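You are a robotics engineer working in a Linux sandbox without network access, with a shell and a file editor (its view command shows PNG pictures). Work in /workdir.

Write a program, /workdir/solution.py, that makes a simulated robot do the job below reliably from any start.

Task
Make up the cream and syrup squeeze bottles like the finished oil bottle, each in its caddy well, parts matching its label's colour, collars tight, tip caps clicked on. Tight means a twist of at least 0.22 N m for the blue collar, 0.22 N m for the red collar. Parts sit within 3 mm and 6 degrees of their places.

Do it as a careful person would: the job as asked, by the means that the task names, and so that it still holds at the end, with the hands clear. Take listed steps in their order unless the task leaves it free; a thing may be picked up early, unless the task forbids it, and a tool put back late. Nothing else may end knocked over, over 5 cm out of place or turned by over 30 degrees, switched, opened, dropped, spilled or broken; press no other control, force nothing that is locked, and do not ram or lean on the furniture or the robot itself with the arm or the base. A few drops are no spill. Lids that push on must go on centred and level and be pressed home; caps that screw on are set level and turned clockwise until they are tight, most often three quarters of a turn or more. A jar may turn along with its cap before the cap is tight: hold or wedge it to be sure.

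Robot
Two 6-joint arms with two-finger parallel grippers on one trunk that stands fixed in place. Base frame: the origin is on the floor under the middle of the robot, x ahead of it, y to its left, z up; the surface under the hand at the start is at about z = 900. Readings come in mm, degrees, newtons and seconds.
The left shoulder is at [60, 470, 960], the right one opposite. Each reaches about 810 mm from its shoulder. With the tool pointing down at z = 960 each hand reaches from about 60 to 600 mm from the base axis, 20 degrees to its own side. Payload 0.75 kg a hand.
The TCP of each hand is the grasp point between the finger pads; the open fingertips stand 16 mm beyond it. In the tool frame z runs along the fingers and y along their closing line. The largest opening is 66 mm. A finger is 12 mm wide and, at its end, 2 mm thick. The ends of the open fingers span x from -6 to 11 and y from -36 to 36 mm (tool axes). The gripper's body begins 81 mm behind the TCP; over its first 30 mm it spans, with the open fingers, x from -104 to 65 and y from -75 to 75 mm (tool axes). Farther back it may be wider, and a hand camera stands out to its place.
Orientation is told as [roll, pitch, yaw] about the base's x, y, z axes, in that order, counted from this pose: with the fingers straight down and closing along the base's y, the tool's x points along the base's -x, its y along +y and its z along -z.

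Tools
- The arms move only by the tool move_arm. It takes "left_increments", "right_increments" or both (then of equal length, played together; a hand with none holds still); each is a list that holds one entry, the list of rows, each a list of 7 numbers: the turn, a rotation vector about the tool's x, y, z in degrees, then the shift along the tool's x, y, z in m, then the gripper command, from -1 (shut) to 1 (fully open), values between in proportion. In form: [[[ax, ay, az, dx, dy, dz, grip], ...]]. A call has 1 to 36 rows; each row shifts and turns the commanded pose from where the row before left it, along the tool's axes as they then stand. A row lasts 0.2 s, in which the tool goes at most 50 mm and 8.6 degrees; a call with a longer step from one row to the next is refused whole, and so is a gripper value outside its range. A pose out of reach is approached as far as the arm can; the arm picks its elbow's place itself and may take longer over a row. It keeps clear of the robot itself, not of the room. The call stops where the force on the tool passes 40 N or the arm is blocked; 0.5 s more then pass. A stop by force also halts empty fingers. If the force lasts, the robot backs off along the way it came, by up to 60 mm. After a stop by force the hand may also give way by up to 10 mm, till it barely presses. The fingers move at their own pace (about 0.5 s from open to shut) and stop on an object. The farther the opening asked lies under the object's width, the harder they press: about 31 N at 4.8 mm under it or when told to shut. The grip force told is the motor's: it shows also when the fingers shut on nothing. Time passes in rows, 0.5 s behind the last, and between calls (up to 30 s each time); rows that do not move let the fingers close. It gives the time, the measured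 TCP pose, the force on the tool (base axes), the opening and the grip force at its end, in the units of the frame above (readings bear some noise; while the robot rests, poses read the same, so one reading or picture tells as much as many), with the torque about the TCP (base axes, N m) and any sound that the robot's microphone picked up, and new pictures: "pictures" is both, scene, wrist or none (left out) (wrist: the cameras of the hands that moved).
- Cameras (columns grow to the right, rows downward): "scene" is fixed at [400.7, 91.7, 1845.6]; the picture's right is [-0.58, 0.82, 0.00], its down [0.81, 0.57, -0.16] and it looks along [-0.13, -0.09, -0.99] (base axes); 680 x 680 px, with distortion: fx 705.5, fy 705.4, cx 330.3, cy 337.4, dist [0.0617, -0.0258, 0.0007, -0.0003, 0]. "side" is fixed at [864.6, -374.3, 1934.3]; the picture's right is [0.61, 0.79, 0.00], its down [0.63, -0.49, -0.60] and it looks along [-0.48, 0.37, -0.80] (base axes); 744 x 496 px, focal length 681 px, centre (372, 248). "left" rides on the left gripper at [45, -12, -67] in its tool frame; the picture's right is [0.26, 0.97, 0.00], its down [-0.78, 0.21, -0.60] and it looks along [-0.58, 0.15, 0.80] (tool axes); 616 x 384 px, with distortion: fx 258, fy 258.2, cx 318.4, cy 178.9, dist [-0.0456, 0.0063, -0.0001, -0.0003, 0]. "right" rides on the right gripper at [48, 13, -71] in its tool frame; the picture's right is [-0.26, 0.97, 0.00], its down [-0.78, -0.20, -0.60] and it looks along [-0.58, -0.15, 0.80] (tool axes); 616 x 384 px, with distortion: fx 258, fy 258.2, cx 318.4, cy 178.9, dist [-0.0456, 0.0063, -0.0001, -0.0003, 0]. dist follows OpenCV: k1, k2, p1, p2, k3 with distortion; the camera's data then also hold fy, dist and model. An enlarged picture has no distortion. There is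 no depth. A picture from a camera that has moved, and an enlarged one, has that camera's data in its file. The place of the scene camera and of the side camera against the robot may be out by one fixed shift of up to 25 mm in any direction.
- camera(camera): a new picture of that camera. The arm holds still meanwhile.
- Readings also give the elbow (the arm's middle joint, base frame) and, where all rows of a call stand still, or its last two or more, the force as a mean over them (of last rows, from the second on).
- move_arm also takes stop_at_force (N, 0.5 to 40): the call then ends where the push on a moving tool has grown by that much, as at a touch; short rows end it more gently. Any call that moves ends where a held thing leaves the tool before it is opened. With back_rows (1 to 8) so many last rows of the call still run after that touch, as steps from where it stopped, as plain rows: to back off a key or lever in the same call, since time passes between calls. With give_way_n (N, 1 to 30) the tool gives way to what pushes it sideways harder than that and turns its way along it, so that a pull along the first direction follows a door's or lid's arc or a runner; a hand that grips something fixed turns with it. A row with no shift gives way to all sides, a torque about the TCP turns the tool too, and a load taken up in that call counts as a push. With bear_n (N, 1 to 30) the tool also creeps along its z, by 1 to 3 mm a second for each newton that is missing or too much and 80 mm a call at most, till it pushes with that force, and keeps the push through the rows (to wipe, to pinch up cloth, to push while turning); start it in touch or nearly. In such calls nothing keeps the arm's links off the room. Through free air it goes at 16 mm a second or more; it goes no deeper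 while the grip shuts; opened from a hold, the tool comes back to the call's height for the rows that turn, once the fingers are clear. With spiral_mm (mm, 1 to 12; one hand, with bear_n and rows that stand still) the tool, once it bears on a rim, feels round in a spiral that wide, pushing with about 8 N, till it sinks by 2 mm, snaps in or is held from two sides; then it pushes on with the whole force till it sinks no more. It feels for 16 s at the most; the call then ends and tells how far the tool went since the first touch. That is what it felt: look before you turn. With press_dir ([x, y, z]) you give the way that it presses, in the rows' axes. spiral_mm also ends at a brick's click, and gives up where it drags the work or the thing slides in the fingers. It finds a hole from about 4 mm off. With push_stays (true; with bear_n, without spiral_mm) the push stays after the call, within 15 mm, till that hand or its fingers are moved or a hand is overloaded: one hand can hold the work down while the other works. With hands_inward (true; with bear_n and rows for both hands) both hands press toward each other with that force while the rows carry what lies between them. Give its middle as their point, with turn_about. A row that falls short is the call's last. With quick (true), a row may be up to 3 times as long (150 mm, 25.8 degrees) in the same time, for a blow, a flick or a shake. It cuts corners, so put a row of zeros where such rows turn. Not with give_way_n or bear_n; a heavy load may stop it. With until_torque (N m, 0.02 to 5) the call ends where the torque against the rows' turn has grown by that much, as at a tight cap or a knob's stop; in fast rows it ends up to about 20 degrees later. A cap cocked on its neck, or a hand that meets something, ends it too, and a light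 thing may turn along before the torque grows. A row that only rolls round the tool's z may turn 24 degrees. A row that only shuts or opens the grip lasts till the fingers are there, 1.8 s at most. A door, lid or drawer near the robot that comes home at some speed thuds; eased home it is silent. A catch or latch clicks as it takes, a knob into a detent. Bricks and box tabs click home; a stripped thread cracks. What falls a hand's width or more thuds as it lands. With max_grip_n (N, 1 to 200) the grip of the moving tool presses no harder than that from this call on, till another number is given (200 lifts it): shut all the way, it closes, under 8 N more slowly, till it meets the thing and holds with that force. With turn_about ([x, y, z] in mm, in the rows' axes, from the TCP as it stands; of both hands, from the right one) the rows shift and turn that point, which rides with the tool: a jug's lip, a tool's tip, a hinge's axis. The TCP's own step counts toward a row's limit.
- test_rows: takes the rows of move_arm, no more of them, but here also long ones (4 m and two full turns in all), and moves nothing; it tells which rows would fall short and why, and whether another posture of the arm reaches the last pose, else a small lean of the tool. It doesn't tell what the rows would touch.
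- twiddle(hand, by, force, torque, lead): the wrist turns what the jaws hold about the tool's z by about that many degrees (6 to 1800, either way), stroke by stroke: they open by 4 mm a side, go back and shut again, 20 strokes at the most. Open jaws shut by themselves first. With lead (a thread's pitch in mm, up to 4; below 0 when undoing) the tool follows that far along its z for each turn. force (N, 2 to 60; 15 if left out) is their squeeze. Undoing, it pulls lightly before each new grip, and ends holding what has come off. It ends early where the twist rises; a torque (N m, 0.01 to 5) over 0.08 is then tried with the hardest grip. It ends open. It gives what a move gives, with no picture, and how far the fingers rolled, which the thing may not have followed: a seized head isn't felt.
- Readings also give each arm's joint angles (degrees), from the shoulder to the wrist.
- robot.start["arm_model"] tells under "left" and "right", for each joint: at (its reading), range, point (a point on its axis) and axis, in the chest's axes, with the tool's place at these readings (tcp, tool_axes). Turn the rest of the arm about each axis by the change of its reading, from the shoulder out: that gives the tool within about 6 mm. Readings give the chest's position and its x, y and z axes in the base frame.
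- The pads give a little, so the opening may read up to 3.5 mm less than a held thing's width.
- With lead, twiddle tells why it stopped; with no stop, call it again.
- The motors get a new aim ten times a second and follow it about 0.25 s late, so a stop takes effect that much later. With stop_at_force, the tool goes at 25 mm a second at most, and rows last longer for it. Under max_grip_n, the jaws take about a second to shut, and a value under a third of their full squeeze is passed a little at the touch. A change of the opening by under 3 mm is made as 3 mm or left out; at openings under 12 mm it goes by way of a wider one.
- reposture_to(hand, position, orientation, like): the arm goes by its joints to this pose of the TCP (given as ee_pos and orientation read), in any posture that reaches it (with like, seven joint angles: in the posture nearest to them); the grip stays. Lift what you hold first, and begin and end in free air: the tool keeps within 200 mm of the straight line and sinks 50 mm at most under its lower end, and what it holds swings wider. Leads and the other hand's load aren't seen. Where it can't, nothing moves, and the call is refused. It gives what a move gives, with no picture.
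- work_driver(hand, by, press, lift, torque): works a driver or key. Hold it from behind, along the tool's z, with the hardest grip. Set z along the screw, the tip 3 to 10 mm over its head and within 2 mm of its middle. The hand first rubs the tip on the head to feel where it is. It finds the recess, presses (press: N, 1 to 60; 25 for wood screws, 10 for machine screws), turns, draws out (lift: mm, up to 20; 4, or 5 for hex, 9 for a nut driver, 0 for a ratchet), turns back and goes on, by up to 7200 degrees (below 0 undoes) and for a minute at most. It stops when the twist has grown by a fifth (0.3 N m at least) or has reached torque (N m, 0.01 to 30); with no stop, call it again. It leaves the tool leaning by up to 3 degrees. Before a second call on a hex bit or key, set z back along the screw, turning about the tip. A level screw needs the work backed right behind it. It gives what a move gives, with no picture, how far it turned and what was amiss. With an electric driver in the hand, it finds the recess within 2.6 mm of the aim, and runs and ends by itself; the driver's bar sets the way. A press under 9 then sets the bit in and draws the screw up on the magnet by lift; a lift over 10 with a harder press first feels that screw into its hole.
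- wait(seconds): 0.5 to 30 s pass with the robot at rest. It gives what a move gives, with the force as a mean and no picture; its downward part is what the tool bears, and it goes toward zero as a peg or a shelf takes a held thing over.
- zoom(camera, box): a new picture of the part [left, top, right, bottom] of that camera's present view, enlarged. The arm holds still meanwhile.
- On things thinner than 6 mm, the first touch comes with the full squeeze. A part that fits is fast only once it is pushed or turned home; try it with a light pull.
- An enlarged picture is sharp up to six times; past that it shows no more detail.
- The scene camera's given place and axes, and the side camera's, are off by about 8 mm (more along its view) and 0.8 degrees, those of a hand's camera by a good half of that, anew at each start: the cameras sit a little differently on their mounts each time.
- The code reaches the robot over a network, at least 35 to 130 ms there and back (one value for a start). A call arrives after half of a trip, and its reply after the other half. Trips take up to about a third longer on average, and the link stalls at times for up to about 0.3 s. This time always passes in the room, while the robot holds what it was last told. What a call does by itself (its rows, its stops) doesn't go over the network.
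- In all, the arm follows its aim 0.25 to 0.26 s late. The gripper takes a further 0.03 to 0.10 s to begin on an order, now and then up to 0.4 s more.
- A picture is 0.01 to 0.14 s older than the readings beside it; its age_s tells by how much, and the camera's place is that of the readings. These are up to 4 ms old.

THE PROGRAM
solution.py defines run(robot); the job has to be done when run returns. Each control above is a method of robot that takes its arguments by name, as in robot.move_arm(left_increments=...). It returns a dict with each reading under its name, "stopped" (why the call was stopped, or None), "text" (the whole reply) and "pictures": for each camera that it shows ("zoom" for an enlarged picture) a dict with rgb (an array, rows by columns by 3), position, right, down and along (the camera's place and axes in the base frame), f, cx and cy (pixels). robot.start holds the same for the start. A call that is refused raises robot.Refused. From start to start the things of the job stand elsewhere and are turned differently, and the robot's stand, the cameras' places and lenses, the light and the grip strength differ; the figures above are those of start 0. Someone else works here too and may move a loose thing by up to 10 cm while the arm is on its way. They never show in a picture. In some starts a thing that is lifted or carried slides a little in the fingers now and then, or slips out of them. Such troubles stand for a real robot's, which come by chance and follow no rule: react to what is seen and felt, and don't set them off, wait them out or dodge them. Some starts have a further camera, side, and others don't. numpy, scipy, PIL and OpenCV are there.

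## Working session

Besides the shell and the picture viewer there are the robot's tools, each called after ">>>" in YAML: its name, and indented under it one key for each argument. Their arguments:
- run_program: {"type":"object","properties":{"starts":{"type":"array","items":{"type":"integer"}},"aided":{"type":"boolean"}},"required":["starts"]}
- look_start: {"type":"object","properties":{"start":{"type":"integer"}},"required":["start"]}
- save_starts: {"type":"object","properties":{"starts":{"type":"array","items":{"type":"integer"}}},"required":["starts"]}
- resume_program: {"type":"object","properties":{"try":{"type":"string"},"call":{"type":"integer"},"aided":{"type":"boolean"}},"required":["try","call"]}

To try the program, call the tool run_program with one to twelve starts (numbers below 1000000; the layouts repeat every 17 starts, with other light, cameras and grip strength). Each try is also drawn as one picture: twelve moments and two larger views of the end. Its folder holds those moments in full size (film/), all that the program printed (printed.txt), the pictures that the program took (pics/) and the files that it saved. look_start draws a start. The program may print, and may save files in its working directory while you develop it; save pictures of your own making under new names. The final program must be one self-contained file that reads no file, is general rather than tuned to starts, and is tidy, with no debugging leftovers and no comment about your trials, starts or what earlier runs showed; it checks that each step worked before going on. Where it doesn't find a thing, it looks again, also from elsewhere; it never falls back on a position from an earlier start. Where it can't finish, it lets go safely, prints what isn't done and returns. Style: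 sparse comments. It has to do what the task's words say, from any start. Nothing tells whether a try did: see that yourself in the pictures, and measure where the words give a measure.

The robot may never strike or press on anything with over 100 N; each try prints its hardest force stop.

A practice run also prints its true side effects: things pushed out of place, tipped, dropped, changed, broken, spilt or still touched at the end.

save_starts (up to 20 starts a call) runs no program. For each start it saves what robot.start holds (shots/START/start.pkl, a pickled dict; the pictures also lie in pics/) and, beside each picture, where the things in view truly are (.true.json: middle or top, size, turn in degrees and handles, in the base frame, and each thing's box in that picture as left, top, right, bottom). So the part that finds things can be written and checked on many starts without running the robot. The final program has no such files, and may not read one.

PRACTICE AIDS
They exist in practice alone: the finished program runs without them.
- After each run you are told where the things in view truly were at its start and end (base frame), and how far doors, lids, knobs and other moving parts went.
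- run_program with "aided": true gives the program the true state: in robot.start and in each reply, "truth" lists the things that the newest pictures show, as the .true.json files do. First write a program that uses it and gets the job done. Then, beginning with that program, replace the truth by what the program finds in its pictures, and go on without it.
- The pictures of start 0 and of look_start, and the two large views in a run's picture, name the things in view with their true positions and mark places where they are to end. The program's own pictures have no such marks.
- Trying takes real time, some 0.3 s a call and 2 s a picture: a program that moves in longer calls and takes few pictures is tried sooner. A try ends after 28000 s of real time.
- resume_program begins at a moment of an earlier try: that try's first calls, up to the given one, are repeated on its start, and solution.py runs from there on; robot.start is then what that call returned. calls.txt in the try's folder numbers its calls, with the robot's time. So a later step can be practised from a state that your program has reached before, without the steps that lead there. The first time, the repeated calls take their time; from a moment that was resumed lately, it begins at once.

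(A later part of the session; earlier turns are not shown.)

>>> run_program:
  starts: [208,216,221,222,231,232,236,226,227,229,234,235]
  aided: true

```text
start 208: the program ran to its end; ended at 1310 s after 705 calls; force stops 0; side effects: none; picture: runs/019_start208/film.png
truly, at the start (base frame, mm): stone caddy middle [465.0, 70.0, 918.0], turned 104.0 degrees; cream squeeze bottle middle [429.0, 327.0, 962.0], turned 106.0 degrees; blue nozzle middle [371.0, 228.0, 925.0], turned 81.0 degrees; syrup squeeze bottle middle [364.0, -109.0, 962.0], turned 158.0 degrees; red nozzle middle [501.0, -152.0, 925.0], turned 57.0 degrees; blue collar middle [339.0, 21.0, 908.0], turned -105.0 degrees; blue tip cap middle [342.0, 274.0, 909.0], turned -61.0 degrees; red collar middle [492.0, -78.0, 908.0], turned 41.0 degrees; red tip cap middle [434.0, -102.0, 909.0], turned -160.0 degrees; finished oil bottle middle [515.0, 292.0, 985.0], turned -96.0 degrees; top baking cabinet drawer middle [527.0, -220.0, 779.0], slid to 0.0 (shut 0.0, open 475.0)
truly, at the end (base frame, mm): stone caddy middle [465.0, 70.0, 918.0], turned 104.0 degrees; cream squeeze bottle middle [476.0, 24.0, 970.0], turned 15.0 degrees; blue nozzle middle [477.0, 23.0, 1048.0], turned 97.0 degrees; syrup squeeze bottle middle [453.0, 117.0, 970.0], turned -165.0 degrees; red nozzle middle [454.0, 116.0, 1048.0], turned 99.0 degrees; blue collar middle [476.0, 24.0, 1029.0], turned -154.0 degrees; blue tip cap middle [477.0, 23.0, 1069.0], turned -63.0 degrees; red collar middle [453.0, 117.0, 1029.0], turned 43.0 degrees; red tip cap middle [454.0, 116.0, 1069.0], turned -159.0 degrees; finished oil bottle middle [515.0, 292.0, 985.0], turned -96.0 degrees
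truly, parts that move: top baking cabinet drawer slides from 0 (shut) to 475 (open) mm: 0 at the start, 0 to 0 on the way, 0 at the end; toaster oven temperature dial turns from 0 (shut) to 270 (open) degrees: 0 at the start, 0 to 0 on the way, 0 at the end; toaster oven door turns from 0 (shut) to 88 (open) degrees: -0 at the start, -0 to -0 on the way, -0 at the end; dial turns from 0 (shut) to 355 (open) degrees: 0 at the start, 0 to 0 on the way, 0 at the end; second baking cabinet drawer slides from 0 (shut) to 475 (open) mm: 0 at the start, 0 to 0 on the way, 0 at the end; right crockery cupboard door turns from 0 (shut) to 108 (open) degrees: 0 at the start, 0 to 0 on the way, 0 at the end
Trouble: the caddy does not show where it should.
Trouble: the caddy does not show where it should.
Trouble: the caddy does not show where it should.
Trouble: the caddy does not show where it should.
Trouble: the caddy does not show where it should.
Trouble: the blue collar does not show where it should.
Both bottles are made up.
[705 1310s] end real 2304s cpu 242s pics 176

start 216: the program ran to its end; ended at 1085 s after 611 calls; force stops 0; side effects: none; picture: runs/019_start216/film.png
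truly, at the start (base frame, mm): stone caddy middle [422.0, -1.0, 918.0], turned 172.0 degrees; cream squeeze bottle middle [517.0, 103.0, 962.0], turned -84.0 degrees; blue nozzle middle [337.0, 204.0, 925.0], turned 115.0 degrees; syrup squeeze bottle middle [421.0, -217.0, 962.0], turned -176.0 degrees; red nozzle middle [295.0, -176.0, 925.0], turned -57.0 degrees; blue collar middle [361.0, 136.0, 908.0], turned -66.0 degrees; blue tip cap middle [414.0, 97.0, 909.0], turned 113.0 degrees; red collar middle [454.0, -140.0, 908.0], turned 141.0 degrees; red tip cap middle [317.0, -262.0, 909.0], turned 8.0 degrees; finished oil bottle middle [465.0, 242.0, 985.0], turned -96.0 degrees; top baking cabinet drawer middle [477.0, -270.0, 779.0], slid to 0.0 (shut 0.0, open 475.0); tongs middle [686.0, -71.0, 915.0], turned 0.0 degrees
truly, at the end (base frame, mm): stone caddy middle [422.0, -1.0, 918.0], turned 171.0 degrees; cream squeeze bottle middle [469.0, -9.0, 970.0], turned -98.0 degrees; blue nozzle middle [469.0, -8.0, 1048.0], turned 86.0 degrees; syrup squeeze bottle middle [374.0, 6.0, 970.0], turned -98.0 degrees; red nozzle middle [375.0, 6.0, 1048.0], turned -45.0 degrees; blue collar middle [469.0, -9.0, 1029.0], turned -55.0 degrees; blue tip cap middle [469.0, -8.0, 1069.0], turned 81.0 degrees; red collar middle [374.0, 6.0, 1029.0], turned 131.0 degrees; red tip cap middle [375.0, 6.0, 1069.0], turned 50.0 degrees; finished oil bottle middle [465.0, 242.0, 985.0], turned -96.0 degrees
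truly, parts that move: top baking cabinet drawer slides from 0 (shut) to 475 (open) mm: 0 at the start, 0 to 0 on the way, 0 at the end; toaster oven door turns from 0 (shut) to 88 (open) degrees: -0 at the start, -0 to -0 on the way, -0 at the end; toaster oven temperature dial turns from 0 (shut) to 270 (open) degrees: 0 at the start, 0 to 0 on the way, 0 at the end; toaster oven timer dial turns from 0 (shut) to 270 (open) degrees: 0 at the start, 0 to 0 on the way, 0 at the end; dial turns from 0 (shut) to 355 (open) degrees: 0 at the start, 0 to 0 on the way, 0 at the end; second baking cabinet drawer slides from 0 (shut) to 475 (open) mm: 0 at the start, 0 to 0 on the way, 0 at the end
Trouble: the caddy does not show where it should.
Trouble: the caddy does not show where it should.
Trouble: the caddy does not show where it should.
Trouble: the blue nozzle does not show where it should.
Both bottles are made up.
[611 1085s] end real 1927s cpu 194s pics 147

start 221: the program ran to its end; ended at 814 s after 515 calls; force stops 0; side effects: none; picture: runs/019_start221/film.png
truly, at the start (base frame, mm): stone caddy middle [427.0, 89.0, 918.0], turned -88.0 degrees; cream squeeze bottle middle [511.0, 235.0, 962.0], turned -95.0 degrees; blue nozzle middle [326.0, 41.0, 925.0], turned -17.0 degrees; syrup squeeze bottle middle [525.0, 104.0, 962.0], turned 109.0 degrees; red nozzle middle [312.0, -114.0, 925.0], turned 118.0 degrees; blue collar middle [383.0, 305.0, 908.0], turned -10.0 degrees; blue tip cap middle [427.0, -110.0, 909.0], turned 159.0 degrees; red collar middle [330.0, -54.0, 908.0], turned -76.0 degrees; red tip cap middle [319.0, 187.0, 909.0], turned -82.0 degrees; finished oil bottle middle [465.0, 342.0, 985.0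], turned -96.0 degrees; top baking cabinet drawer middle [477.0, -170.0, 779.0], slid to 0.0 (shut 0.0, open 475.0); mug middle [660.0, 140.0, 947.0], turned 110.0 degrees
truly, at the end (base frame, mm): stone caddy middle [427.0, 89.0, 918.0], turned -88.0 degrees; cream squeeze bottle middle [426.0, 137.0, 970.0], turned -177.0 degrees; blue nozzle middle [426.0, 138.0, 1048.0], turned -2.0 degrees; syrup squeeze bottle middle [429.0, 41.0, 970.0], turned 93.0 degrees; red nozzle middle [429.0, 41.0, 1048.0], turned 118.0 degrees; blue collar middle [426.0, 137.0, 1029.0], turned -73.0 degrees; blue tip cap middle [426.0, 138.0, 1069.0], turned 147.0 degrees; red collar middle [429.0, 41.0, 1029.0], turned -74.0 degrees; red tip cap middle [429.0, 41.0, 1069.0], turned -83.0 degrees; finished oil bottle middle [465.0, 342.0, 985.0], turned -96.0 degrees
truly, parts that move: top baking cabinet drawer slides from 0 (shut) to 475 (open) mm: 0 at the start, 0 to 0 on the way, 0 at the end; toaster oven temperature dial turns from 0 (shut) to 270 (open) degrees: 0 at the start, 0 to 0 on the way, 0 at the end; toaster oven timer dial turns from 0 (shut) to 270 (open) degrees: 0 at the start, 0 to 0 on the way, 0 at the end; toaster oven door turns from 0 (shut) to 88 (open) degrees: -0 at the start, -0 to -0 on the way, -0 at the end; dial turns from 0 (shut) to 355 (open) degrees: 0 at the start, 0 to 0 on the way, 0 at the end; second baking cabinet drawer slides from 0 (shut) to 475 (open) mm: 0 at the start, 0 to 0 on the way, 0 at the end; third baking cabinet drawer slides from 0 (shut) to 475 (open) mm: 0 at the start, 0 to 0 on the way, 0 at the end
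Trouble: the caddy does not show where it should.
Both bottles are made up.
[515 814s] end real 1488s cpu 139s pics 122

start 222: the program ran to its end; ended at 1145 s after 653 calls; force stops 0; side effects: none; picture: runs/019_start222/film.png
truly, at the start (base frame, mm): stone caddy middle [486.0, 63.0, 918.0], turned -88.0 degrees; cream squeeze bottle middle [334.0, 375.0, 962.0], turned -115.0 degrees; blue nozzle middle [392.0, 139.0, 925.0], turned -38.0 degrees; syrup squeeze bottle middle [421.0, -116.0, 962.0], turned -10.0 degrees; red nozzle middle [510.0, -150.0, 925.0], turned -40.0 degrees; blue collar middle [345.0, 23.0, 908.0], turned 171.0 degrees; blue tip cap middle [378.0, 95.0, 909.0], turned 178.0 degrees; red collar middle [297.0, -67.0, 908.0], turned -130.0 degrees; red tip cap middle [421.0, -184.0, 909.0], turned 105.0 degrees; finished oil bottle middle [465.0, 342.0, 985.0], turned -96.0 degrees; top baking cabinet drawer middle [477.0, -170.0, 779.0], slid to 0.0 (shut 0.0, open 475.0); mug middle [660.0, 140.0, 947.0], turned 110.0 degrees
truly, at the end (base frame, mm): stone caddy middle [486.0, 63.0, 918.0], turned -88.0 degrees; cream squeeze bottle middle [485.0, 111.0, 970.0], turned -87.0 degrees; blue nozzle middle [485.0, 111.0, 1048.0], turned -33.0 degrees; syrup squeeze bottle middle [487.0, 15.0, 970.0], turned 3.0 degrees; red nozzle middle [488.0, 15.0, 1048.0], turned 5.0 degrees; blue collar middle [485.0, 111.0, 1029.0], turned 145.0 degrees; blue tip cap middle [485.0, 111.0, 1069.0], turned 175.0 degrees; red collar middle [487.0, 15.0, 1029.0], turned -128.0 degrees; red tip cap middle [488.0, 15.0, 1069.0], turned 137.0 degrees; finished oil bottle middle [465.0, 342.0, 985.0], turned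 -96.0 degrees
truly, parts that move: top baking cabinet drawer slides from 0 (shut) to 475 (open) mm: 0 at the start, 0 to 0 on the way, 0 at the end; toaster oven temperature dial turns from 0 (shut) to 270 (open) degrees: 0 at the start, 0 to 0 on the way, 0 at the end; toaster oven timer dial turns from 0 (shut) to 270 (open) degrees: 0 at the start, 0 to 0 on the way, 0 at the end; toaster oven door turns from 0 (shut) to 88 (open) degrees: -0 at the start, -0 to -0 on the way, -0 at the end; dial turns from 0 (shut) to 355 (open) degrees: 0 at the start, 0 to 0 on the way, 0 at the end; second baking cabinet drawer slides from 0 (shut) to 475 (open) mm: 0 at the start, 0 to 0 on the way, 0 at the end
Trouble: the caddy does not show where it should.
Trouble: the caddy does not show where it should.
Trouble: the caddy does not show where it should.
Trouble: the caddy does not show where it should.
Trouble: the caddy does not show where it should.
Trouble: the blue collar does not show where it should.
Both bottles are made up.
[653 1145s] end real 2021s cpu 221s pics 162

start 231: the program ran to its end; ended at 1948 s after 632 calls; force stops 0; side effects: none; picture: runs/019_start231/film.png
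truly, at the start (base frame, mm): stone caddy middle [445.0, 30.0, 918.0], turned -90.0 degrees; cream squeeze bottle middle [518.0, -103.0, 962.0], turned 1.0 degrees; blue nozzle middle [521.0, -210.0, 925.0], turned 130.0 degrees; syrup squeeze bottle middle [347.0, -128.0, 962.0], turned -103.0 degrees; red nozzle middle [451.0, -126.0, 925.0], turned 155.0 degrees; blue collar middle [529.0, 97.0, 908.0], turned -69.0 degrees; blue tip cap middle [438.0, 170.0, 909.0], turned -75.0 degrees; red collar middle [284.0, -17.0, 908.0], turned 106.0 degrees; red tip cap middle [350.0, -25.0, 909.0], turned -18.0 degrees; finished oil bottle middle [465.0, 292.0, 985.0], turned -96.0 degrees; top baking cabinet drawer middle [477.0, -220.0, 779.0], slid to 0.0 (shut 0.0, open 475.0); mug middle [660.0, 90.0, 947.0], turned 110.0 degrees
truly, at the end (base frame, mm): stone caddy middle [445.0, 30.0, 918.0], turned -90.0 degrees; cream squeeze bottle middle [466.0, -131.0, 923.0], turned 82.0 degrees; blue nozzle middle [521.0, -210.0, 925.0], turned 130.0 degrees; syrup squeeze bottle middle [347.0, -128.0, 962.0], turned -103.0 degrees; red nozzle middle [429.0, -266.0, 910.0], turned -157.0 degrees; blue collar middle [341.0, 53.0, 908.0], turned -122.0 degrees; blue tip cap middle [438.0, 170.0, 909.0], turned -75.0 degrees; red collar middle [284.0, -17.0, 908.0], turned 106.0 degrees; red tip cap middle [350.0, -25.0, 909.0], turned -18.0 degrees; finished oil bottle middle [465.0, 292.0, 985.0], turned -96.0 degrees; steel vanilla cup middle [615.0, 432.0, 953.0], turned -90.0 degrees; cinnamon stick middle [603.0, 587.0, 942.0], turned -148.0 degrees
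truly, parts that move: top baking cabinet drawer slides from 0 (shut) to 475 (open) mm: 0 at the start, 0 to 0 on the way, 0 at the end; toaster oven temperature dial turns from 0 (shut) to 270 (open) degrees: 0 at the start, 0 to 0 on the way, 0 at the end; toaster oven door turns from 0 (shut) to 88 (open) degrees: -0 at the start, -0 to -0 on the way, -0 at the end; toaster oven timer dial turns from 0 (shut) to 270 (open) degrees: 0 at the start, 0 to 0 on the way, 0 at the end; dial turns from 0 (shut) to 355 (open) degrees: 0 at the start, 0 to 0 on the way, 0 at the end
Trouble: stopped in row 5 (right hand): the held thing left the tool; the commanded pose is now the measured one.
Trouble: the blue bottle does not show where it should.
Trouble: the blue bottle is not to be seen.
Trouble: there is no free way for the arm.
Trouble: the blue bottle is not to be seen.
Trouble: the red nozzle does not show where it should.
Trouble: there is no free way for the arm.
Trouble: there is no free way for the arm.
Trouble: there is no free way for the arm.
Trouble: there is no free way for the arm.
Trouble: there is no free way for the arm.
Trouble: there is no free way for the arm.
Trouble: there is no free way for the arm.
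Trouble: there is no free way for the arm.
Trouble: there is no free way for the arm.
Trouble: there is no free way for the arm.
Trouble: there is no free way for the arm.
Trouble: there is no free way for the arm.
Trouble: there is no free way for the arm.
Trouble: there is no free way for the arm.
Not done: blue collar, red collar, blue nozzle, red nozzle, blue bottle, red bottle, blue cap, red cap.
[632 1948s] end real 2881s cpu 671s pics 366

start 232: the program ran to its end; ended at 1405 s after 788 calls; force stops 0; side effects: none; picture: runs/019_start232/film.png
truly, at the start (base frame, mm): stone caddy middle [511.0, -60.0, 918.0], turned 73.0 degrees; cream squeeze bottle middle [570.0, 107.0, 962.0], turned -17.0 degrees; blue nozzle middle [479.0, -289.0, 925.0], turned 80.0 degrees; syrup squeeze bottle middle [428.0, -210.0, 962.0], turned -90.0 degrees; red nozzle middle [371.0, -151.0, 925.0], turned 97.0 degrees; blue collar middle [385.0, 134.0, 908.0], turned 142.0 degrees; blue tip cap middle [392.0, -9.0, 909.0], turned -69.0 degrees; red collar middle [393.0, -319.0, 908.0], turned -149.0 degrees; red tip cap middle [541.0, -210.0, 909.0], turned 121.0 degrees; cinnamon stick middle [653.0, 487.0, 942.0], turned -148.0 degrees; finished oil bottle middle [515.0, 192.0, 985.0], turned -96.0 degrees; steel vanilla cup middle [665.0, 332.0, 953.0], turned -90.0 degrees; top baking cabinet drawer middle [527.0, -320.0, 779.0], slid to 0.0 (shut 0.0, open 475.0)
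truly, at the end (base frame, mm): stone caddy middle [512.0, -60.0, 918.0], turned 73.0 degrees; cream squeeze bottle middle [497.0, -106.0, 970.0], turned -16.0 degrees; blue nozzle middle [497.0, -106.0, 1048.0], turned 83.0 degrees; syrup squeeze bottle middle [525.0, -14.0, 970.0], turned -16.0 degrees; red nozzle middle [526.0, -14.0, 1048.0], turned 76.0 degrees; blue collar middle [497.0, -106.0, 1029.0], turned 120.0 degrees; blue tip cap middle [497.0, -106.0, 1070.0], turned -70.0 degrees; red collar middle [525.0, -14.0, 1029.0], turned -142.0 degrees; red tip cap middle [526.0, -14.0, 1069.0], turned 107.0 degrees; finished oil bottle middle [515.0, 192.0, 985.0], turned -96.0 degrees
truly, parts that move: top baking cabinet drawer slides from 0 (shut) to 475 (open) mm: 0 at the start, 0 to 0 on the way, 0 at the end; toaster oven door turns from 0 (shut) to 88 (open) degrees: -0 at the start, -0 to -0 on the way, -0 at the end; toaster oven temperature dial turns from 0 (shut) to 270 (open) degrees: 0 at the start, 0 to 0 on the way, 0 at the end; toaster oven timer dial turns from 0 (shut) to 270 (open) degrees: 0 at the start, 0 to 0 on the way, 0 at the end; second baking cabinet drawer slides from 0 (shut) to 475 (open) mm: 0 at the start, 0 to 0 on the way, 0 at the end; dial turns from 0 (shut) to 355 (open) degrees: 0 at the start, 0 to 0 on the way, 0 at the end; third baking cabinet drawer slides from 0 (shut) to 475 (open) mm: 0 at the start, 0 to 0 on the way, 0 at the end; right crockery cupboard door turns from 0 (shut) to 108 (open) degrees: 0 at the start, 0 to 0 on the way, 0 at the end
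Trouble: there is no free way for the arm.
Trouble: the caddy does not show where it should.
Trouble: the caddy does not show where it should.
Trouble: the caddy does not show where it should.
Trouble: the caddy does not show where it should.
Trouble: the red bottle does not show where it should.
Trouble: the caddy does not show where it should.
Trouble: the caddy does not show where it should.
Both bottles are made up.
[788 1405s] end real 2435s cpu 286s pics 198

start 236: the program ran to its end; ended at 984 s after 565 calls; force stops 0; side effects: none; picture: runs/019_start236/film.png
truly, at the start (base frame, mm): stone caddy middle [430.0, -5.0, 918.0], turned -97.0 degrees; cream squeeze bottle middle [325.0, -80.0, 962.0], turned 125.0 degrees; blue nozzle middle [530.0, 201.0, 925.0], turned -120.0 degrees; syrup squeeze bottle middle [496.0, -219.0, 962.0], turned -178.0 degrees; red nozzle middle [303.0, -167.0, 925.0], turned 38.0 degrees; blue collar middle [404.0, 199.0, 908.0], turned -37.0 degrees; blue tip cap middle [283.0, 143.0, 909.0], turned -82.0 degrees; red collar middle [326.0, -242.0, 908.0], turned -16.0 degrees; red tip cap middle [513.0, 66.0, 909.0], turned -35.0 degrees; finished oil bottle middle [465.0, 292.0, 985.0], turned -96.0 degrees; top baking cabinet drawer middle [477.0, -220.0, 779.0], slid to 0.0 (shut 0.0, open 475.0)
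truly, at the end (base frame, mm): stone caddy middle [430.0, -5.0, 918.0], turned -97.0 degrees; cream squeeze bottle middle [436.0, 43.0, 970.0], turned 84.0 degrees; blue nozzle middle [436.0, 44.0, 1048.0], turned -178.0 degrees; syrup squeeze bottle middle [425.0, -52.0, 970.0], turned 174.0 degrees; red nozzle middle [425.0, -51.0, 1048.0], turned 22.0 degrees; blue collar middle [436.0, 43.0, 1029.0], turned -78.0 degrees; blue tip cap middle [436.0, 44.0, 1069.0], turned -101.0 degrees; red collar middle [425.0, -52.0, 1029.0], turned 4.0 degrees; red tip cap middle [425.0, -51.0, 1069.0], turned -94.0 degrees; finished oil bottle middle [465.0, 292.0, 985.0], turned -96.0 degrees
truly, parts that move: top baking cabinet drawer slides from 0 (shut) to 475 (open) mm: 0 at the start, 0 to 0 on the way, 0 at the end; toaster oven temperature dial turns from 0 (shut) to 270 (open) degrees: 0 at the start, 0 to 0 on the way, 0 at the end; toaster oven door turns from 0 (shut) to 88 (open) degrees: -0 at the start, -0 to -0 on the way, -0 at the end; toaster oven timer dial turns from 0 (shut) to 270 (open) degrees: 0 at the start, 0 to 0 on the way, 0 at the end; second baking cabinet drawer slides from 0 (shut) to 475 (open) mm: 0 at the start, 0 to 0 on the way, 0 at the end; dial turns from 0 (shut) to 355 (open) degrees: 0 at the start, 0 to 0 on the way, 0 at the end; right crockery cupboard door turns from 0 (shut) to 108 (open) degrees: 0 at the start, 0 to 0 on the way, 0 at the end
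Trouble: the red cap does not show where it should.
Trouble: the red cap does not show where it should.
Both bottles are made up.
[565 984s] end real 1742s cpu 173s pics 131

start 226: the program ran to its end; ended at 1194 s after 560 calls; force stops 0; side effects: none; picture: runs/019_start226/film.png
truly, at the start (base frame, mm): stone caddy middle [531.0, 139.0, 918.0], turned 168.0 degrees; cream squeeze bottle middle [546.0, 297.0, 962.0], turned -105.0 degrees; blue nozzle middle [407.0, 22.0, 925.0], turned -21.0 degrees; syrup squeeze bottle middle [455.0, -108.0, 962.0], turned -72.0 degrees; red nozzle middle [391.0, 296.0, 925.0], turned 176.0 degrees; blue collar middle [485.0, 382.0, 908.0], turned 25.0 degrees; blue tip cap middle [378.0, 81.0, 909.0], turned 166.0 degrees; red collar middle [568.0, -12.0, 908.0], turned 63.0 degrees; red tip cap middle [430.0, 230.0, 909.0], turned 68.0 degrees; finished oil bottle middle [565.0, 392.0, 985.0], turned -96.0 degrees
truly, at the end (base frame, mm): stone caddy middle [448.0, 147.0, 918.0], turned 166.0 degrees; cream squeeze bottle middle [485.0, 48.0, 962.0], turned -134.0 degrees; blue nozzle middle [407.0, 22.0, 925.0], turned -21.0 degrees; syrup squeeze bottle middle [469.0, 285.0, 962.0], turned -24.0 degrees; red nozzle middle [391.0, 296.0, 925.0], turned 176.0 degrees; blue collar middle [485.0, 382.0, 908.0], turned 25.0 degrees; blue tip cap middle [378.0, 81.0, 909.0], turned 166.0 degrees; red collar middle [568.0, -12.0, 908.0], turned 63.0 degrees; red tip cap middle [430.0, 230.0, 909.0], turned 68.0 degrees; finished oil bottle middle [565.0, 392.0, 985.0], turned -96.0 degrees
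truly, parts that move: dial turns from 0 (shut) to 355 (open) degrees: 0 at the start, 0 to 0 on the way, 0 at the end; top baking cabinet drawer slides from 0 (shut) to 475 (open) mm: 0 at the start, 0 to 0 on the way, 0 at the end; toaster oven door turns from 0 (shut) to 88 (open) degrees: -0 at the start, -0 to -0 on the way, -0 at the end; second baking cabinet drawer slides from 0 (shut) to 475 (open) mm: 0 at the start, 0 to 0 on the way, 0 at the end
Trouble: the caddy does not show where it should.
Trouble: the caddy does not show where it should.
Trouble: the caddy does not show where it should.
Trouble: the caddy does not show where it should.
Trouble: the caddy does not show where it should.
Trouble: the caddy does not show where it should.
Trouble: the caddy does not show where it should.
Trouble: the caddy does not show where it should.
Trouble: the caddy does not show where it should.
Trouble: the caddy does not show where it should.
Trouble: stopped in row 4 (left hand): the held thing left the tool; the commanded pose is now the measured one.
Trouble: the caddy does not show where it should.
Trouble: the caddy does not show where it should.
Trouble: the caddy does not show where it should.
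Trouble: the caddy does not show where it should.
Trouble: the caddy does not show where it should.
Trouble: the caddy does not show where it should.
Trouble: the caddy does not show where it should.
Trouble: the caddy does not show where it should.
Trouble: the caddy does not show where it should.
Not done: blue collar, red collar, blue nozzle, red nozzle, blue bottle, red bottle, blue cap, red cap.
[560 1194s] end real 2015s cpu 315s pics 179

start 227: the program ran to its end; ended at 1381 s after 822 calls; force stops 0; side effects: none; picture: runs/019_start227/film.png
truly, at the start (base frame, mm): stone caddy middle [477.0, 99.0, 918.0], turned 162.0 degrees; cream squeeze bottle middle [387.0, 309.0, 962.0], turned -119.0 degrees; blue nozzle middle [485.0, 232.0, 925.0], turned 64.0 degrees; syrup squeeze bottle middle [467.0, -294.0, 962.0], turned -86.0 degrees; red nozzle middle [481.0, -111.0, 925.0], turned 49.0 degrees; blue collar middle [437.0, -51.0, 908.0], turned -73.0 degrees; blue tip cap middle [336.0, 187.0, 909.0], turned -101.0 degrees; red collar middle [534.0, -40.0, 908.0], turned -82.0 degrees; red tip cap middle [400.0, 207.0, 909.0], turned 57.0 degrees; finished oil bottle middle [515.0, 292.0, 985.0], turned -96.0 degrees; top baking cabinet drawer middle [527.0, -220.0, 779.0], slid to 0.0 (shut 0.0, open 475.0)
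truly, at the end (base frame, mm): stone caddy middle [477.0, 99.0, 918.0], turned 162.0 degrees; cream squeeze bottle middle [523.0, 84.0, 970.0], turned -107.0 degrees; blue nozzle middle [523.0, 84.0, 1048.0], turned 22.0 degrees; syrup squeeze bottle middle [431.0, 115.0, 970.0], turned -18.0 degrees; red nozzle middle [431.0, 115.0, 1048.0], turned 90.0 degrees; blue collar middle [523.0, 84.0, 1029.0], turned -69.0 degrees; blue tip cap middle [523.0, 84.0, 1069.0], turned -72.0 degrees; red collar middle [431.0, 115.0, 1029.0], turned -104.0 degrees; red tip cap middle [431.0, 115.0, 1069.0], turned 51.0 degrees; finished oil bottle middle [515.0, 292.0, 985.0], turned -96.0 degrees
truly, parts that move: top baking cabinet drawer slides from 0 (shut) to 475 (open) mm: 0 at the start, 0 to 0 on the way, 0 at the end; toaster oven temperature dial turns from 0 (shut) to 270 (open) degrees: 0 at the start, 0 to 0 on the way, 0 at the end; toaster oven door turns from 0 (shut) to 88 (open) degrees: -0 at the start, -0 to -0 on the way, -0 at the end; dial turns from 0 (shut) to 355 (open) degrees: 0 at the start, 0 to 0 on the way, 0 at the end; second baking cabinet drawer slides from 0 (shut) to 475 (open) mm: 0 at the start, 0 to 0 on the way, 0 at the end; toaster oven timer dial turns from 0 (shut) to 270 (open) degrees: 0 at the start, 0 to 0 on the way, 0 at the end; right crockery cupboard door turns from 0 (shut) to 108 (open) degrees: 0 at the start, 0 to 0 on the way, 0 at the end
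Trouble: the caddy does not show where it should.
Trouble: the caddy does not show where it should.
Trouble: the caddy does not show where it should.
Trouble: the caddy does not show where it should.
Trouble: the caddy does not show where it should.
Trouble: the caddy does not show where it should.
Trouble: the way to the red nozzle has changed.
Both bottles are made up.
[822 1381s] end real 2416s cpu 266s pics 198

start 229: the program ran to its end; ended at 837 s after 507 calls; force stops 0; side effects: none; picture: runs/019_start229/film.png
truly, at the start (base frame, mm): stone caddy middle [445.0, 30.0, 918.0], turned -90.0 degrees; cream squeeze bottle middle [330.0, 44.0, 962.0], turned -127.0 degrees; blue nozzle middle [488.0, 205.0, 925.0], turned -10.0 degrees; syrup squeeze bottle middle [475.0, -134.0, 962.0], turned 134.0 degrees; red nozzle middle [398.0, 170.0, 925.0], turned -4.0 degrees; blue collar middle [340.0, 125.0, 908.0], turned 79.0 degrees; blue tip cap middle [304.0, 231.0, 909.0], turned 101.0 degrees; red collar middle [334.0, -80.0, 908.0], turned 46.0 degrees; red tip cap middle [400.0, -155.0, 909.0], turned 147.0 degrees; finished oil bottle middle [465.0, 292.0, 985.0], turned -96.0 degrees; mug middle [660.0, 90.0, 947.0], turned 110.0 degrees; top baking cabinet drawer middle [477.0, -220.0, 779.0], slid to 0.0 (shut 0.0, open 475.0); steel vanilla cup middle [615.0, 432.0, 953.0], turned -90.0 degrees
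truly, at the end (base frame, mm): stone caddy middle [445.0, 30.0, 918.0], turned -90.0 degrees; cream squeeze bottle middle [445.0, 78.0, 970.0], turned -179.0 degrees; blue nozzle middle [445.0, 79.0, 1048.0], turned -116.0 degrees; syrup squeeze bottle middle [445.0, -18.0, 970.0], turned -179.0 degrees; red nozzle middle [446.0, -17.0, 1048.0], turned -34.0 degrees; blue collar middle [445.0, 78.0, 1029.0], turned 49.0 degrees; blue tip cap middle [445.0, 79.0, 1069.0], turned 100.0 degrees; red collar middle [445.0, -18.0, 1029.0], turned 6.0 degrees; red tip cap middle [446.0, -17.0, 1069.0], turned 178.0 degrees; finished oil bottle middle [465.0, 292.0, 985.0], turned -96.0 degrees; steel vanilla cup middle [615.0, 432.0, 953.0], turned -90.0 degrees
truly, parts that move: top baking cabinet drawer slides from 0 (shut) to 475 (open) mm: 0 at the start, 0 to 0 on the way, 0 at the end; toaster oven temperature dial turns from 0 (shut) to 270 (open) degrees: 0 at the start, 0 to 0 on the way, 0 at the end; toaster oven door turns from 0 (shut) to 88 (open) degrees: -0 at the start, -0 to -0 on the way, -0 at the end; toaster oven timer dial turns from 0 (shut) to 270 (open) degrees: 0 at the start, 0 to 0 on the way, 0 at the end; dial turns from 0 (shut) to 355 (open) degrees: 0 at the start, 0 to 0 on the way, 0 at the end; right crockery cupboard door turns from 0 (shut) to 108 (open) degrees: 0 at the start, 0 to 0 on the way, 0 at the end
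Both bottles are made up.
[507 837s] end real 1482s cpu 145s pics 113

start 234: the program ran to its end; ended at 1158 s after 672 calls; force stops 0; side effects: none; picture: runs/019_start234/film.png
truly, at the start (base frame, mm): stone caddy middle [370.0, 168.0, 918.0], turned -9.0 degrees; cream squeeze bottle middle [413.0, 315.0, 962.0], turned 48.0 degrees; blue nozzle middle [462.0, 8.0, 925.0], turned -83.0 degrees; syrup squeeze bottle middle [306.0, -184.0, 962.0], turned 5.0 degrees; red nozzle middle [404.0, -149.0, 925.0], turned -20.0 degrees; blue collar middle [359.0, -4.0, 908.0], turned 85.0 degrees; blue tip cap middle [526.0, 229.0, 909.0], turned -45.0 degrees; red collar middle [362.0, 67.0, 908.0], turned -106.0 degrees; red tip cap middle [316.0, -115.0, 909.0], turned -20.0 degrees; finished oil bottle middle [465.0, 392.0, 985.0], turned -96.0 degrees; top baking cabinet drawer middle [477.0, -120.0, 779.0], slid to 0.0 (shut 0.0, open 475.0); mug middle [660.0, 190.0, 947.0], turned 110.0 degrees; tongs middle [686.0, 79.0, 915.0], turned 0.0 degrees
truly, at the end (base frame, mm): stone caddy middle [370.0, 168.0, 918.0], turned -9.0 degrees; cream squeeze bottle middle [323.0, 175.0, 970.0], turned -9.0 degrees; blue nozzle middle [323.0, 175.0, 1048.0], turned -101.0 degrees; syrup squeeze bottle middle [418.0, 160.0, 970.0], turned -9.0 degrees; red nozzle middle [418.0, 160.0, 1048.0], turned -32.0 degrees; blue collar middle [323.0, 175.0, 1029.0], turned 84.0 degrees; blue tip cap middle [323.0, 175.0, 1069.0], turned -58.0 degrees; red collar middle [418.0, 160.0, 1029.0], turned -176.0 degrees; red tip cap middle [418.0, 160.0, 1069.0], turned 5.0 degrees; finished oil bottle middle [465.0, 392.0, 985.0], turned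 -96.0 degrees; steel vanilla cup middle [615.0, 532.0, 953.0], turned -90.0 degrees
truly, parts that move: top baking cabinet drawer slides from 0 (shut) to 475 (open) mm: 0 at the start, 0 to 0 on the way, 0 at the end; toaster oven temperature dial turns from 0 (shut) to 270 (open) degrees: 0 at the start, 0 to 0 on the way, 0 at the end; toaster oven timer dial turns from 0 (shut) to 270 (open) degrees: 0 at the start, 0 to 0 on the way, 0 at the end; toaster oven door turns from 0 (shut) to 88 (open) degrees: -0 at the start, -0 to -0 on the way, -0 at the end; dial turns from 0 (shut) to 355 (open) degrees: 0 at the start, 0 to 0 on the way, 0 at the end
Trouble: the caddy does not show where it should.
Trouble: the caddy does not show where it should.
Trouble: the caddy does not show where it should.
Trouble: the caddy does not show where it should.
Trouble: the caddy does not show where it should.
Both bottles are made up.
[672 1158s] end real 2061s cpu 222s pics 168

start 235: the program ran to its end; ended at 796 s after 486 calls; force stops 0; side effects: none; picture: runs/019_start235/film.png
truly, at the start (base frame, mm): stone caddy middle [401.0, -188.0, 918.0], turned -82.0 degrees; cream squeeze bottle middle [356.0, -22.0, 962.0], turned 107.0 degrees; blue nozzle middle [295.0, -90.0, 925.0], turned 63.0 degrees; syrup squeeze bottle middle [336.0, -465.0, 962.0], turned 80.0 degrees; red nozzle middle [420.0, 2.0, 925.0], turned 160.0 degrees; blue collar middle [394.0, 97.0, 908.0], turned -13.0 degrees; blue tip cap middle [292.0, 66.0, 909.0], turned 94.0 degrees; red collar middle [281.0, -198.0, 908.0], turned 67.0 degrees; red tip cap middle [358.0, -364.0, 909.0], turned 11.0 degrees; cinnamon stick middle [603.0, 387.0, 942.0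], turned -148.0 degrees; steel vanilla cup middle [615.0, 232.0, 953.0], turned -90.0 degrees; top baking cabinet drawer middle [477.0, -420.0, 779.0], slid to 0.0 (shut 0.0, open 475.0); tongs middle [686.0, -221.0, 915.0], turned 0.0 degrees; finished oil bottle middle [465.0, 92.0, 985.0], turned -96.0 degrees; mug middle [660.0, -110.0, 947.0], turned 110.0 degrees; butcher block board middle [774.0, 483.0, 919.0], turned -90.0 degrees
truly, at the end (base frame, mm): stone caddy middle [401.0, -188.0, 918.0], turned -82.0 degrees; cream squeeze bottle middle [393.0, -140.0, 970.0], turned 98.0 degrees; blue nozzle middle [394.0, -140.0, 1048.0], turned 59.0 degrees; syrup squeeze bottle middle [408.0, -236.0, 970.0], turned 99.0 degrees; red nozzle middle [407.0, -236.0, 1048.0], turned 148.0 degrees; blue collar middle [393.0, -140.0, 1029.0], turned -56.0 degrees; blue tip cap middle [394.0, -140.0, 1069.0], turned 70.0 degrees; red collar middle [408.0, -236.0, 1029.0], turned 62.0 degrees; red tip cap middle [407.0, -236.0, 1069.0], turned 23.0 degrees; cinnamon stick middle [603.0, 387.0, 942.0], turned -148.0 degrees
truly, parts that move: top baking cabinet drawer slides from 0 (shut) to 475 (open) mm: 0 at the start, 0 to 0 on the way, 0 at the end; toaster oven door turns from 0 (shut) to 88 (open) degrees: -0 at the start, -0 to -0 on the way, -0 at the end; dial turns from 0 (shut) to 355 (open) degrees: 0 at the start, 0 to 0 on the way, 0 at the end; right crockery cupboard door turns from 0 (shut) to 108 (open) degrees: 0 at the start, 0 to 0 on the way, 0 at the end
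Both bottles are made up.
[486 796s] end real 1438s cpu 136s pics 118
```

```bash
cd /workdir; grep -n -B7 -m2 'TROUBLE' runs/019_start221/log.txt | cut -c1-230; echo; grep -n -B7 -m3 'TROUBLE' runs/019_start226/log.txt | cut -c1-230; grep cameras runs/019*/log.txt
```

```text
48-[43 112s]   pic25 left ccad:0.97/0.2 rcol:0.86/0.3 rbot:0.84/0.6 bcap:0.99/0.2 S1 
49-[43 112s]     red bottle in left tool local [47.63 -0.12 73.94] lean 144.5 | at [522.59 110.17 917.53] lean 1.4 | true [525.0, 105.0] z917.0 yaw 109 tilt 1
50-[44 118s]     l 12 [ 424.5  112.7 1043.9  -87.    35.5] miss [-2.76 -0.21 -1.76] turn 0.6 F [11.7 -7.2  0. ] Tz -0.11 w46.6 --++-- 
51-[45 118s]   pic26 left ccad:1.00/0.8 rcol:1.00/0.7 bnoz:0.98/0.7 rnoz:0.94/0.7 rbot:0.90/0.1 S2 
52-[45 118s]     red bottle in left tool local [47.68 -0.24 73.95] lean 144.4 | at [427.68 108.4  957.31] lean 0.2 | true [429.0, 105.0] z957.0 yaw 93 tilt 1
53-[46 122s]     l 8 [ 427.8   48.8 1038.9  -86.7   35.6] miss [ 1.31 -0.25  0.48] turn 0.3 F [1.5 0.1 2.2] Tz -0.17 w46.6 ++++-- 
54-[47 122s]   pic27 left rcol:0.98/0.6 rnoz:0.90/0.7 rbot:0.91/0.1 S2 
55:[47 122s] TROUBLE the caddy does not show where it should

50-[41 113s]   pic27 left ccad:0.90/0.5 goil:0.90/0.6 bbot:0.96/1.1 S3 
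51-[41 113s]     blue bottle in left tool local [50.21 -0.15 73.41] lean 143.9 | at [542.62 299.6  919.74] lean 1.2 | true [544.0, 296.0] z919.0 yaw -105 tilt 1
52-[42 119s]     l 13 [ 512.1  147.6 1044.9  -12.6   36.1] miss [-0.54  1.72  2.09] turn 0.4 F [ 1.8 -1.9  2. ] Tz 0.10 w46.7 +++--+ 
53-[43 119s]   pic28 left rcol:1.00/0.7 bbot:0.96/0.3 S1 
54-[43 119s]     blue bottle in left tool local [50.47 -0.2  73.29] lean 143.7 | at [514.64 144.67 953.85] lean 0.7 | true [515.0, 142.0] z954.0 yaw -103 tilt 1
55-[44 123s]     l 11 [ 575.4  133.5 1039.9  -12.3   36.3] miss [-0.56 -0.15 -1.93] turn 0.4 F [ 2.3 -2.2  1.9] Tz 0.09 w46.7 -++--+ 
56-[45 123s]   pic29 left bbot:0.97/0.1 S0 
57:[45 123s] TROUBLE the caddy does not show where it should
--
77-[63 149s]   pic33 left ccad:0.87/0.3 rcol:1.00/0.5 bbot:0.94/1.3 rbot:0.88/0.6 S4 
78-[63 149s]     blue bottle in left tool local [47.94  0.1  74.45] lean 144.4 | at [476.83 -18.59 920.02] lean 0.8 | true [477.0, -23.0] z920.0 yaw -132 tilt 1
79-[64 155s]     l 16 [ 511.1  147.8 1044.4  -12.1   35.6] miss [1.44 2.62 2.92] turn 0.6 F [10.1 -9.9  0.9] Tz 0.09 w46.7 +-+--+ 
80-[65 155s]   pic34 left rcol:1.00/0.4 bbot:0.96/0.1 S0 
81-[65 155s]     blue bottle in left tool local [47.93  0.08 74.38] lean 144.5 | at [513.7  143.75 953.02] lean 0.3 | true [514.0, 140.0] z953.0 yaw -103 tilt 0
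82-[66 160s]     l 11 [ 573.8  134.3 1039.4  -12.    35.5] miss [-0.32 -1.05 -1.94] turn 0.5 F [ 1.7 -2.1  1.8] Tz 0.07 w46.7 -++--+ 
83-[67 160s]   pic35 left bbot:0.97/0.1 S0 
84:[67 160s] TROUBLE the caddy does not show where it should
--
106-[85 185s]     blue bottle in left tool local [59.47 -0.12 85.87] lean 144.9 | at [482.12  56.91 901.26] lean 0.5 | true [482.0, 52.0] z901.0 yaw -132 tilt 0
107-[86 192s]     l 12 [ 515.7  149.8 1060.4  -14.7   35.1] miss [-0.46  0.04  0.03] turn 0.2 F [11.7 -9.7  1.5] Tz 0.06 w47.0 --+--+ 
108-[87 192s]   pic41 left bbot:0.91/0.3 S0 
109-[87 192s]     blue bottle in left tool local [59.72 -0.01 85.85] lean 144.7 | at [516.72 149.04 955.61] lean 0.2 | true [517.0, 145.0] z956.0 yaw -103 tilt 0
110-[88 196s]     l 12 [ 576.8  133.7 1055.6  -14.5   35.3] miss [2.11 1.83 0.79] turn 0.4 F [ 16.  -13.4   4. ] Tz 0.07 w46.7 +-+--+ 
111-[89 196s]   pic42 left  S0 FAILED {'blue bottle': 0.55}
112-[89 196s]   pic43 retrace left blue bottle True 0.86
113:[89 196s] TROUBLE the caddy does not show where it should
runs/019_start208/log.txt:[0 0s] cameras ['scene', 'right', 'left']
runs/019_start216/log.txt:[0 0s] cameras ['scene', 'right', 'left']
runs/019_start221/log.txt:[0 0s] cameras ['scene', 'right', 'left']
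runs/019_start222/log.txt:[0 0s] cameras ['scene', 'right', 'left']
runs/019_start226/log.txt:[0 0s] cameras ['scene', 'right', 'left', 'side']
runs/019_start227/log.txt:[0 0s] cameras ['scene', 'right', 'left', 'side']
runs/019_start229/log.txt:[0 0s] cameras ['scene', 'right', 'left']
runs/019_start231/log.txt:[0 0s] cameras ['scene', 'right', 'left']
runs/019_start232/log.txt:[0 0s] cameras ['scene', 'right', 'left']
runs/019_start234/log.txt:[0 0s] cameras ['scene', 'right', 'left']
runs/019_start235/log.txt:[0 0s] cameras ['scene', 'right', 'left']
runs/019_start236/log.txt:[0 0s] cameras ['scene', 'right', 'left', 'side']
```

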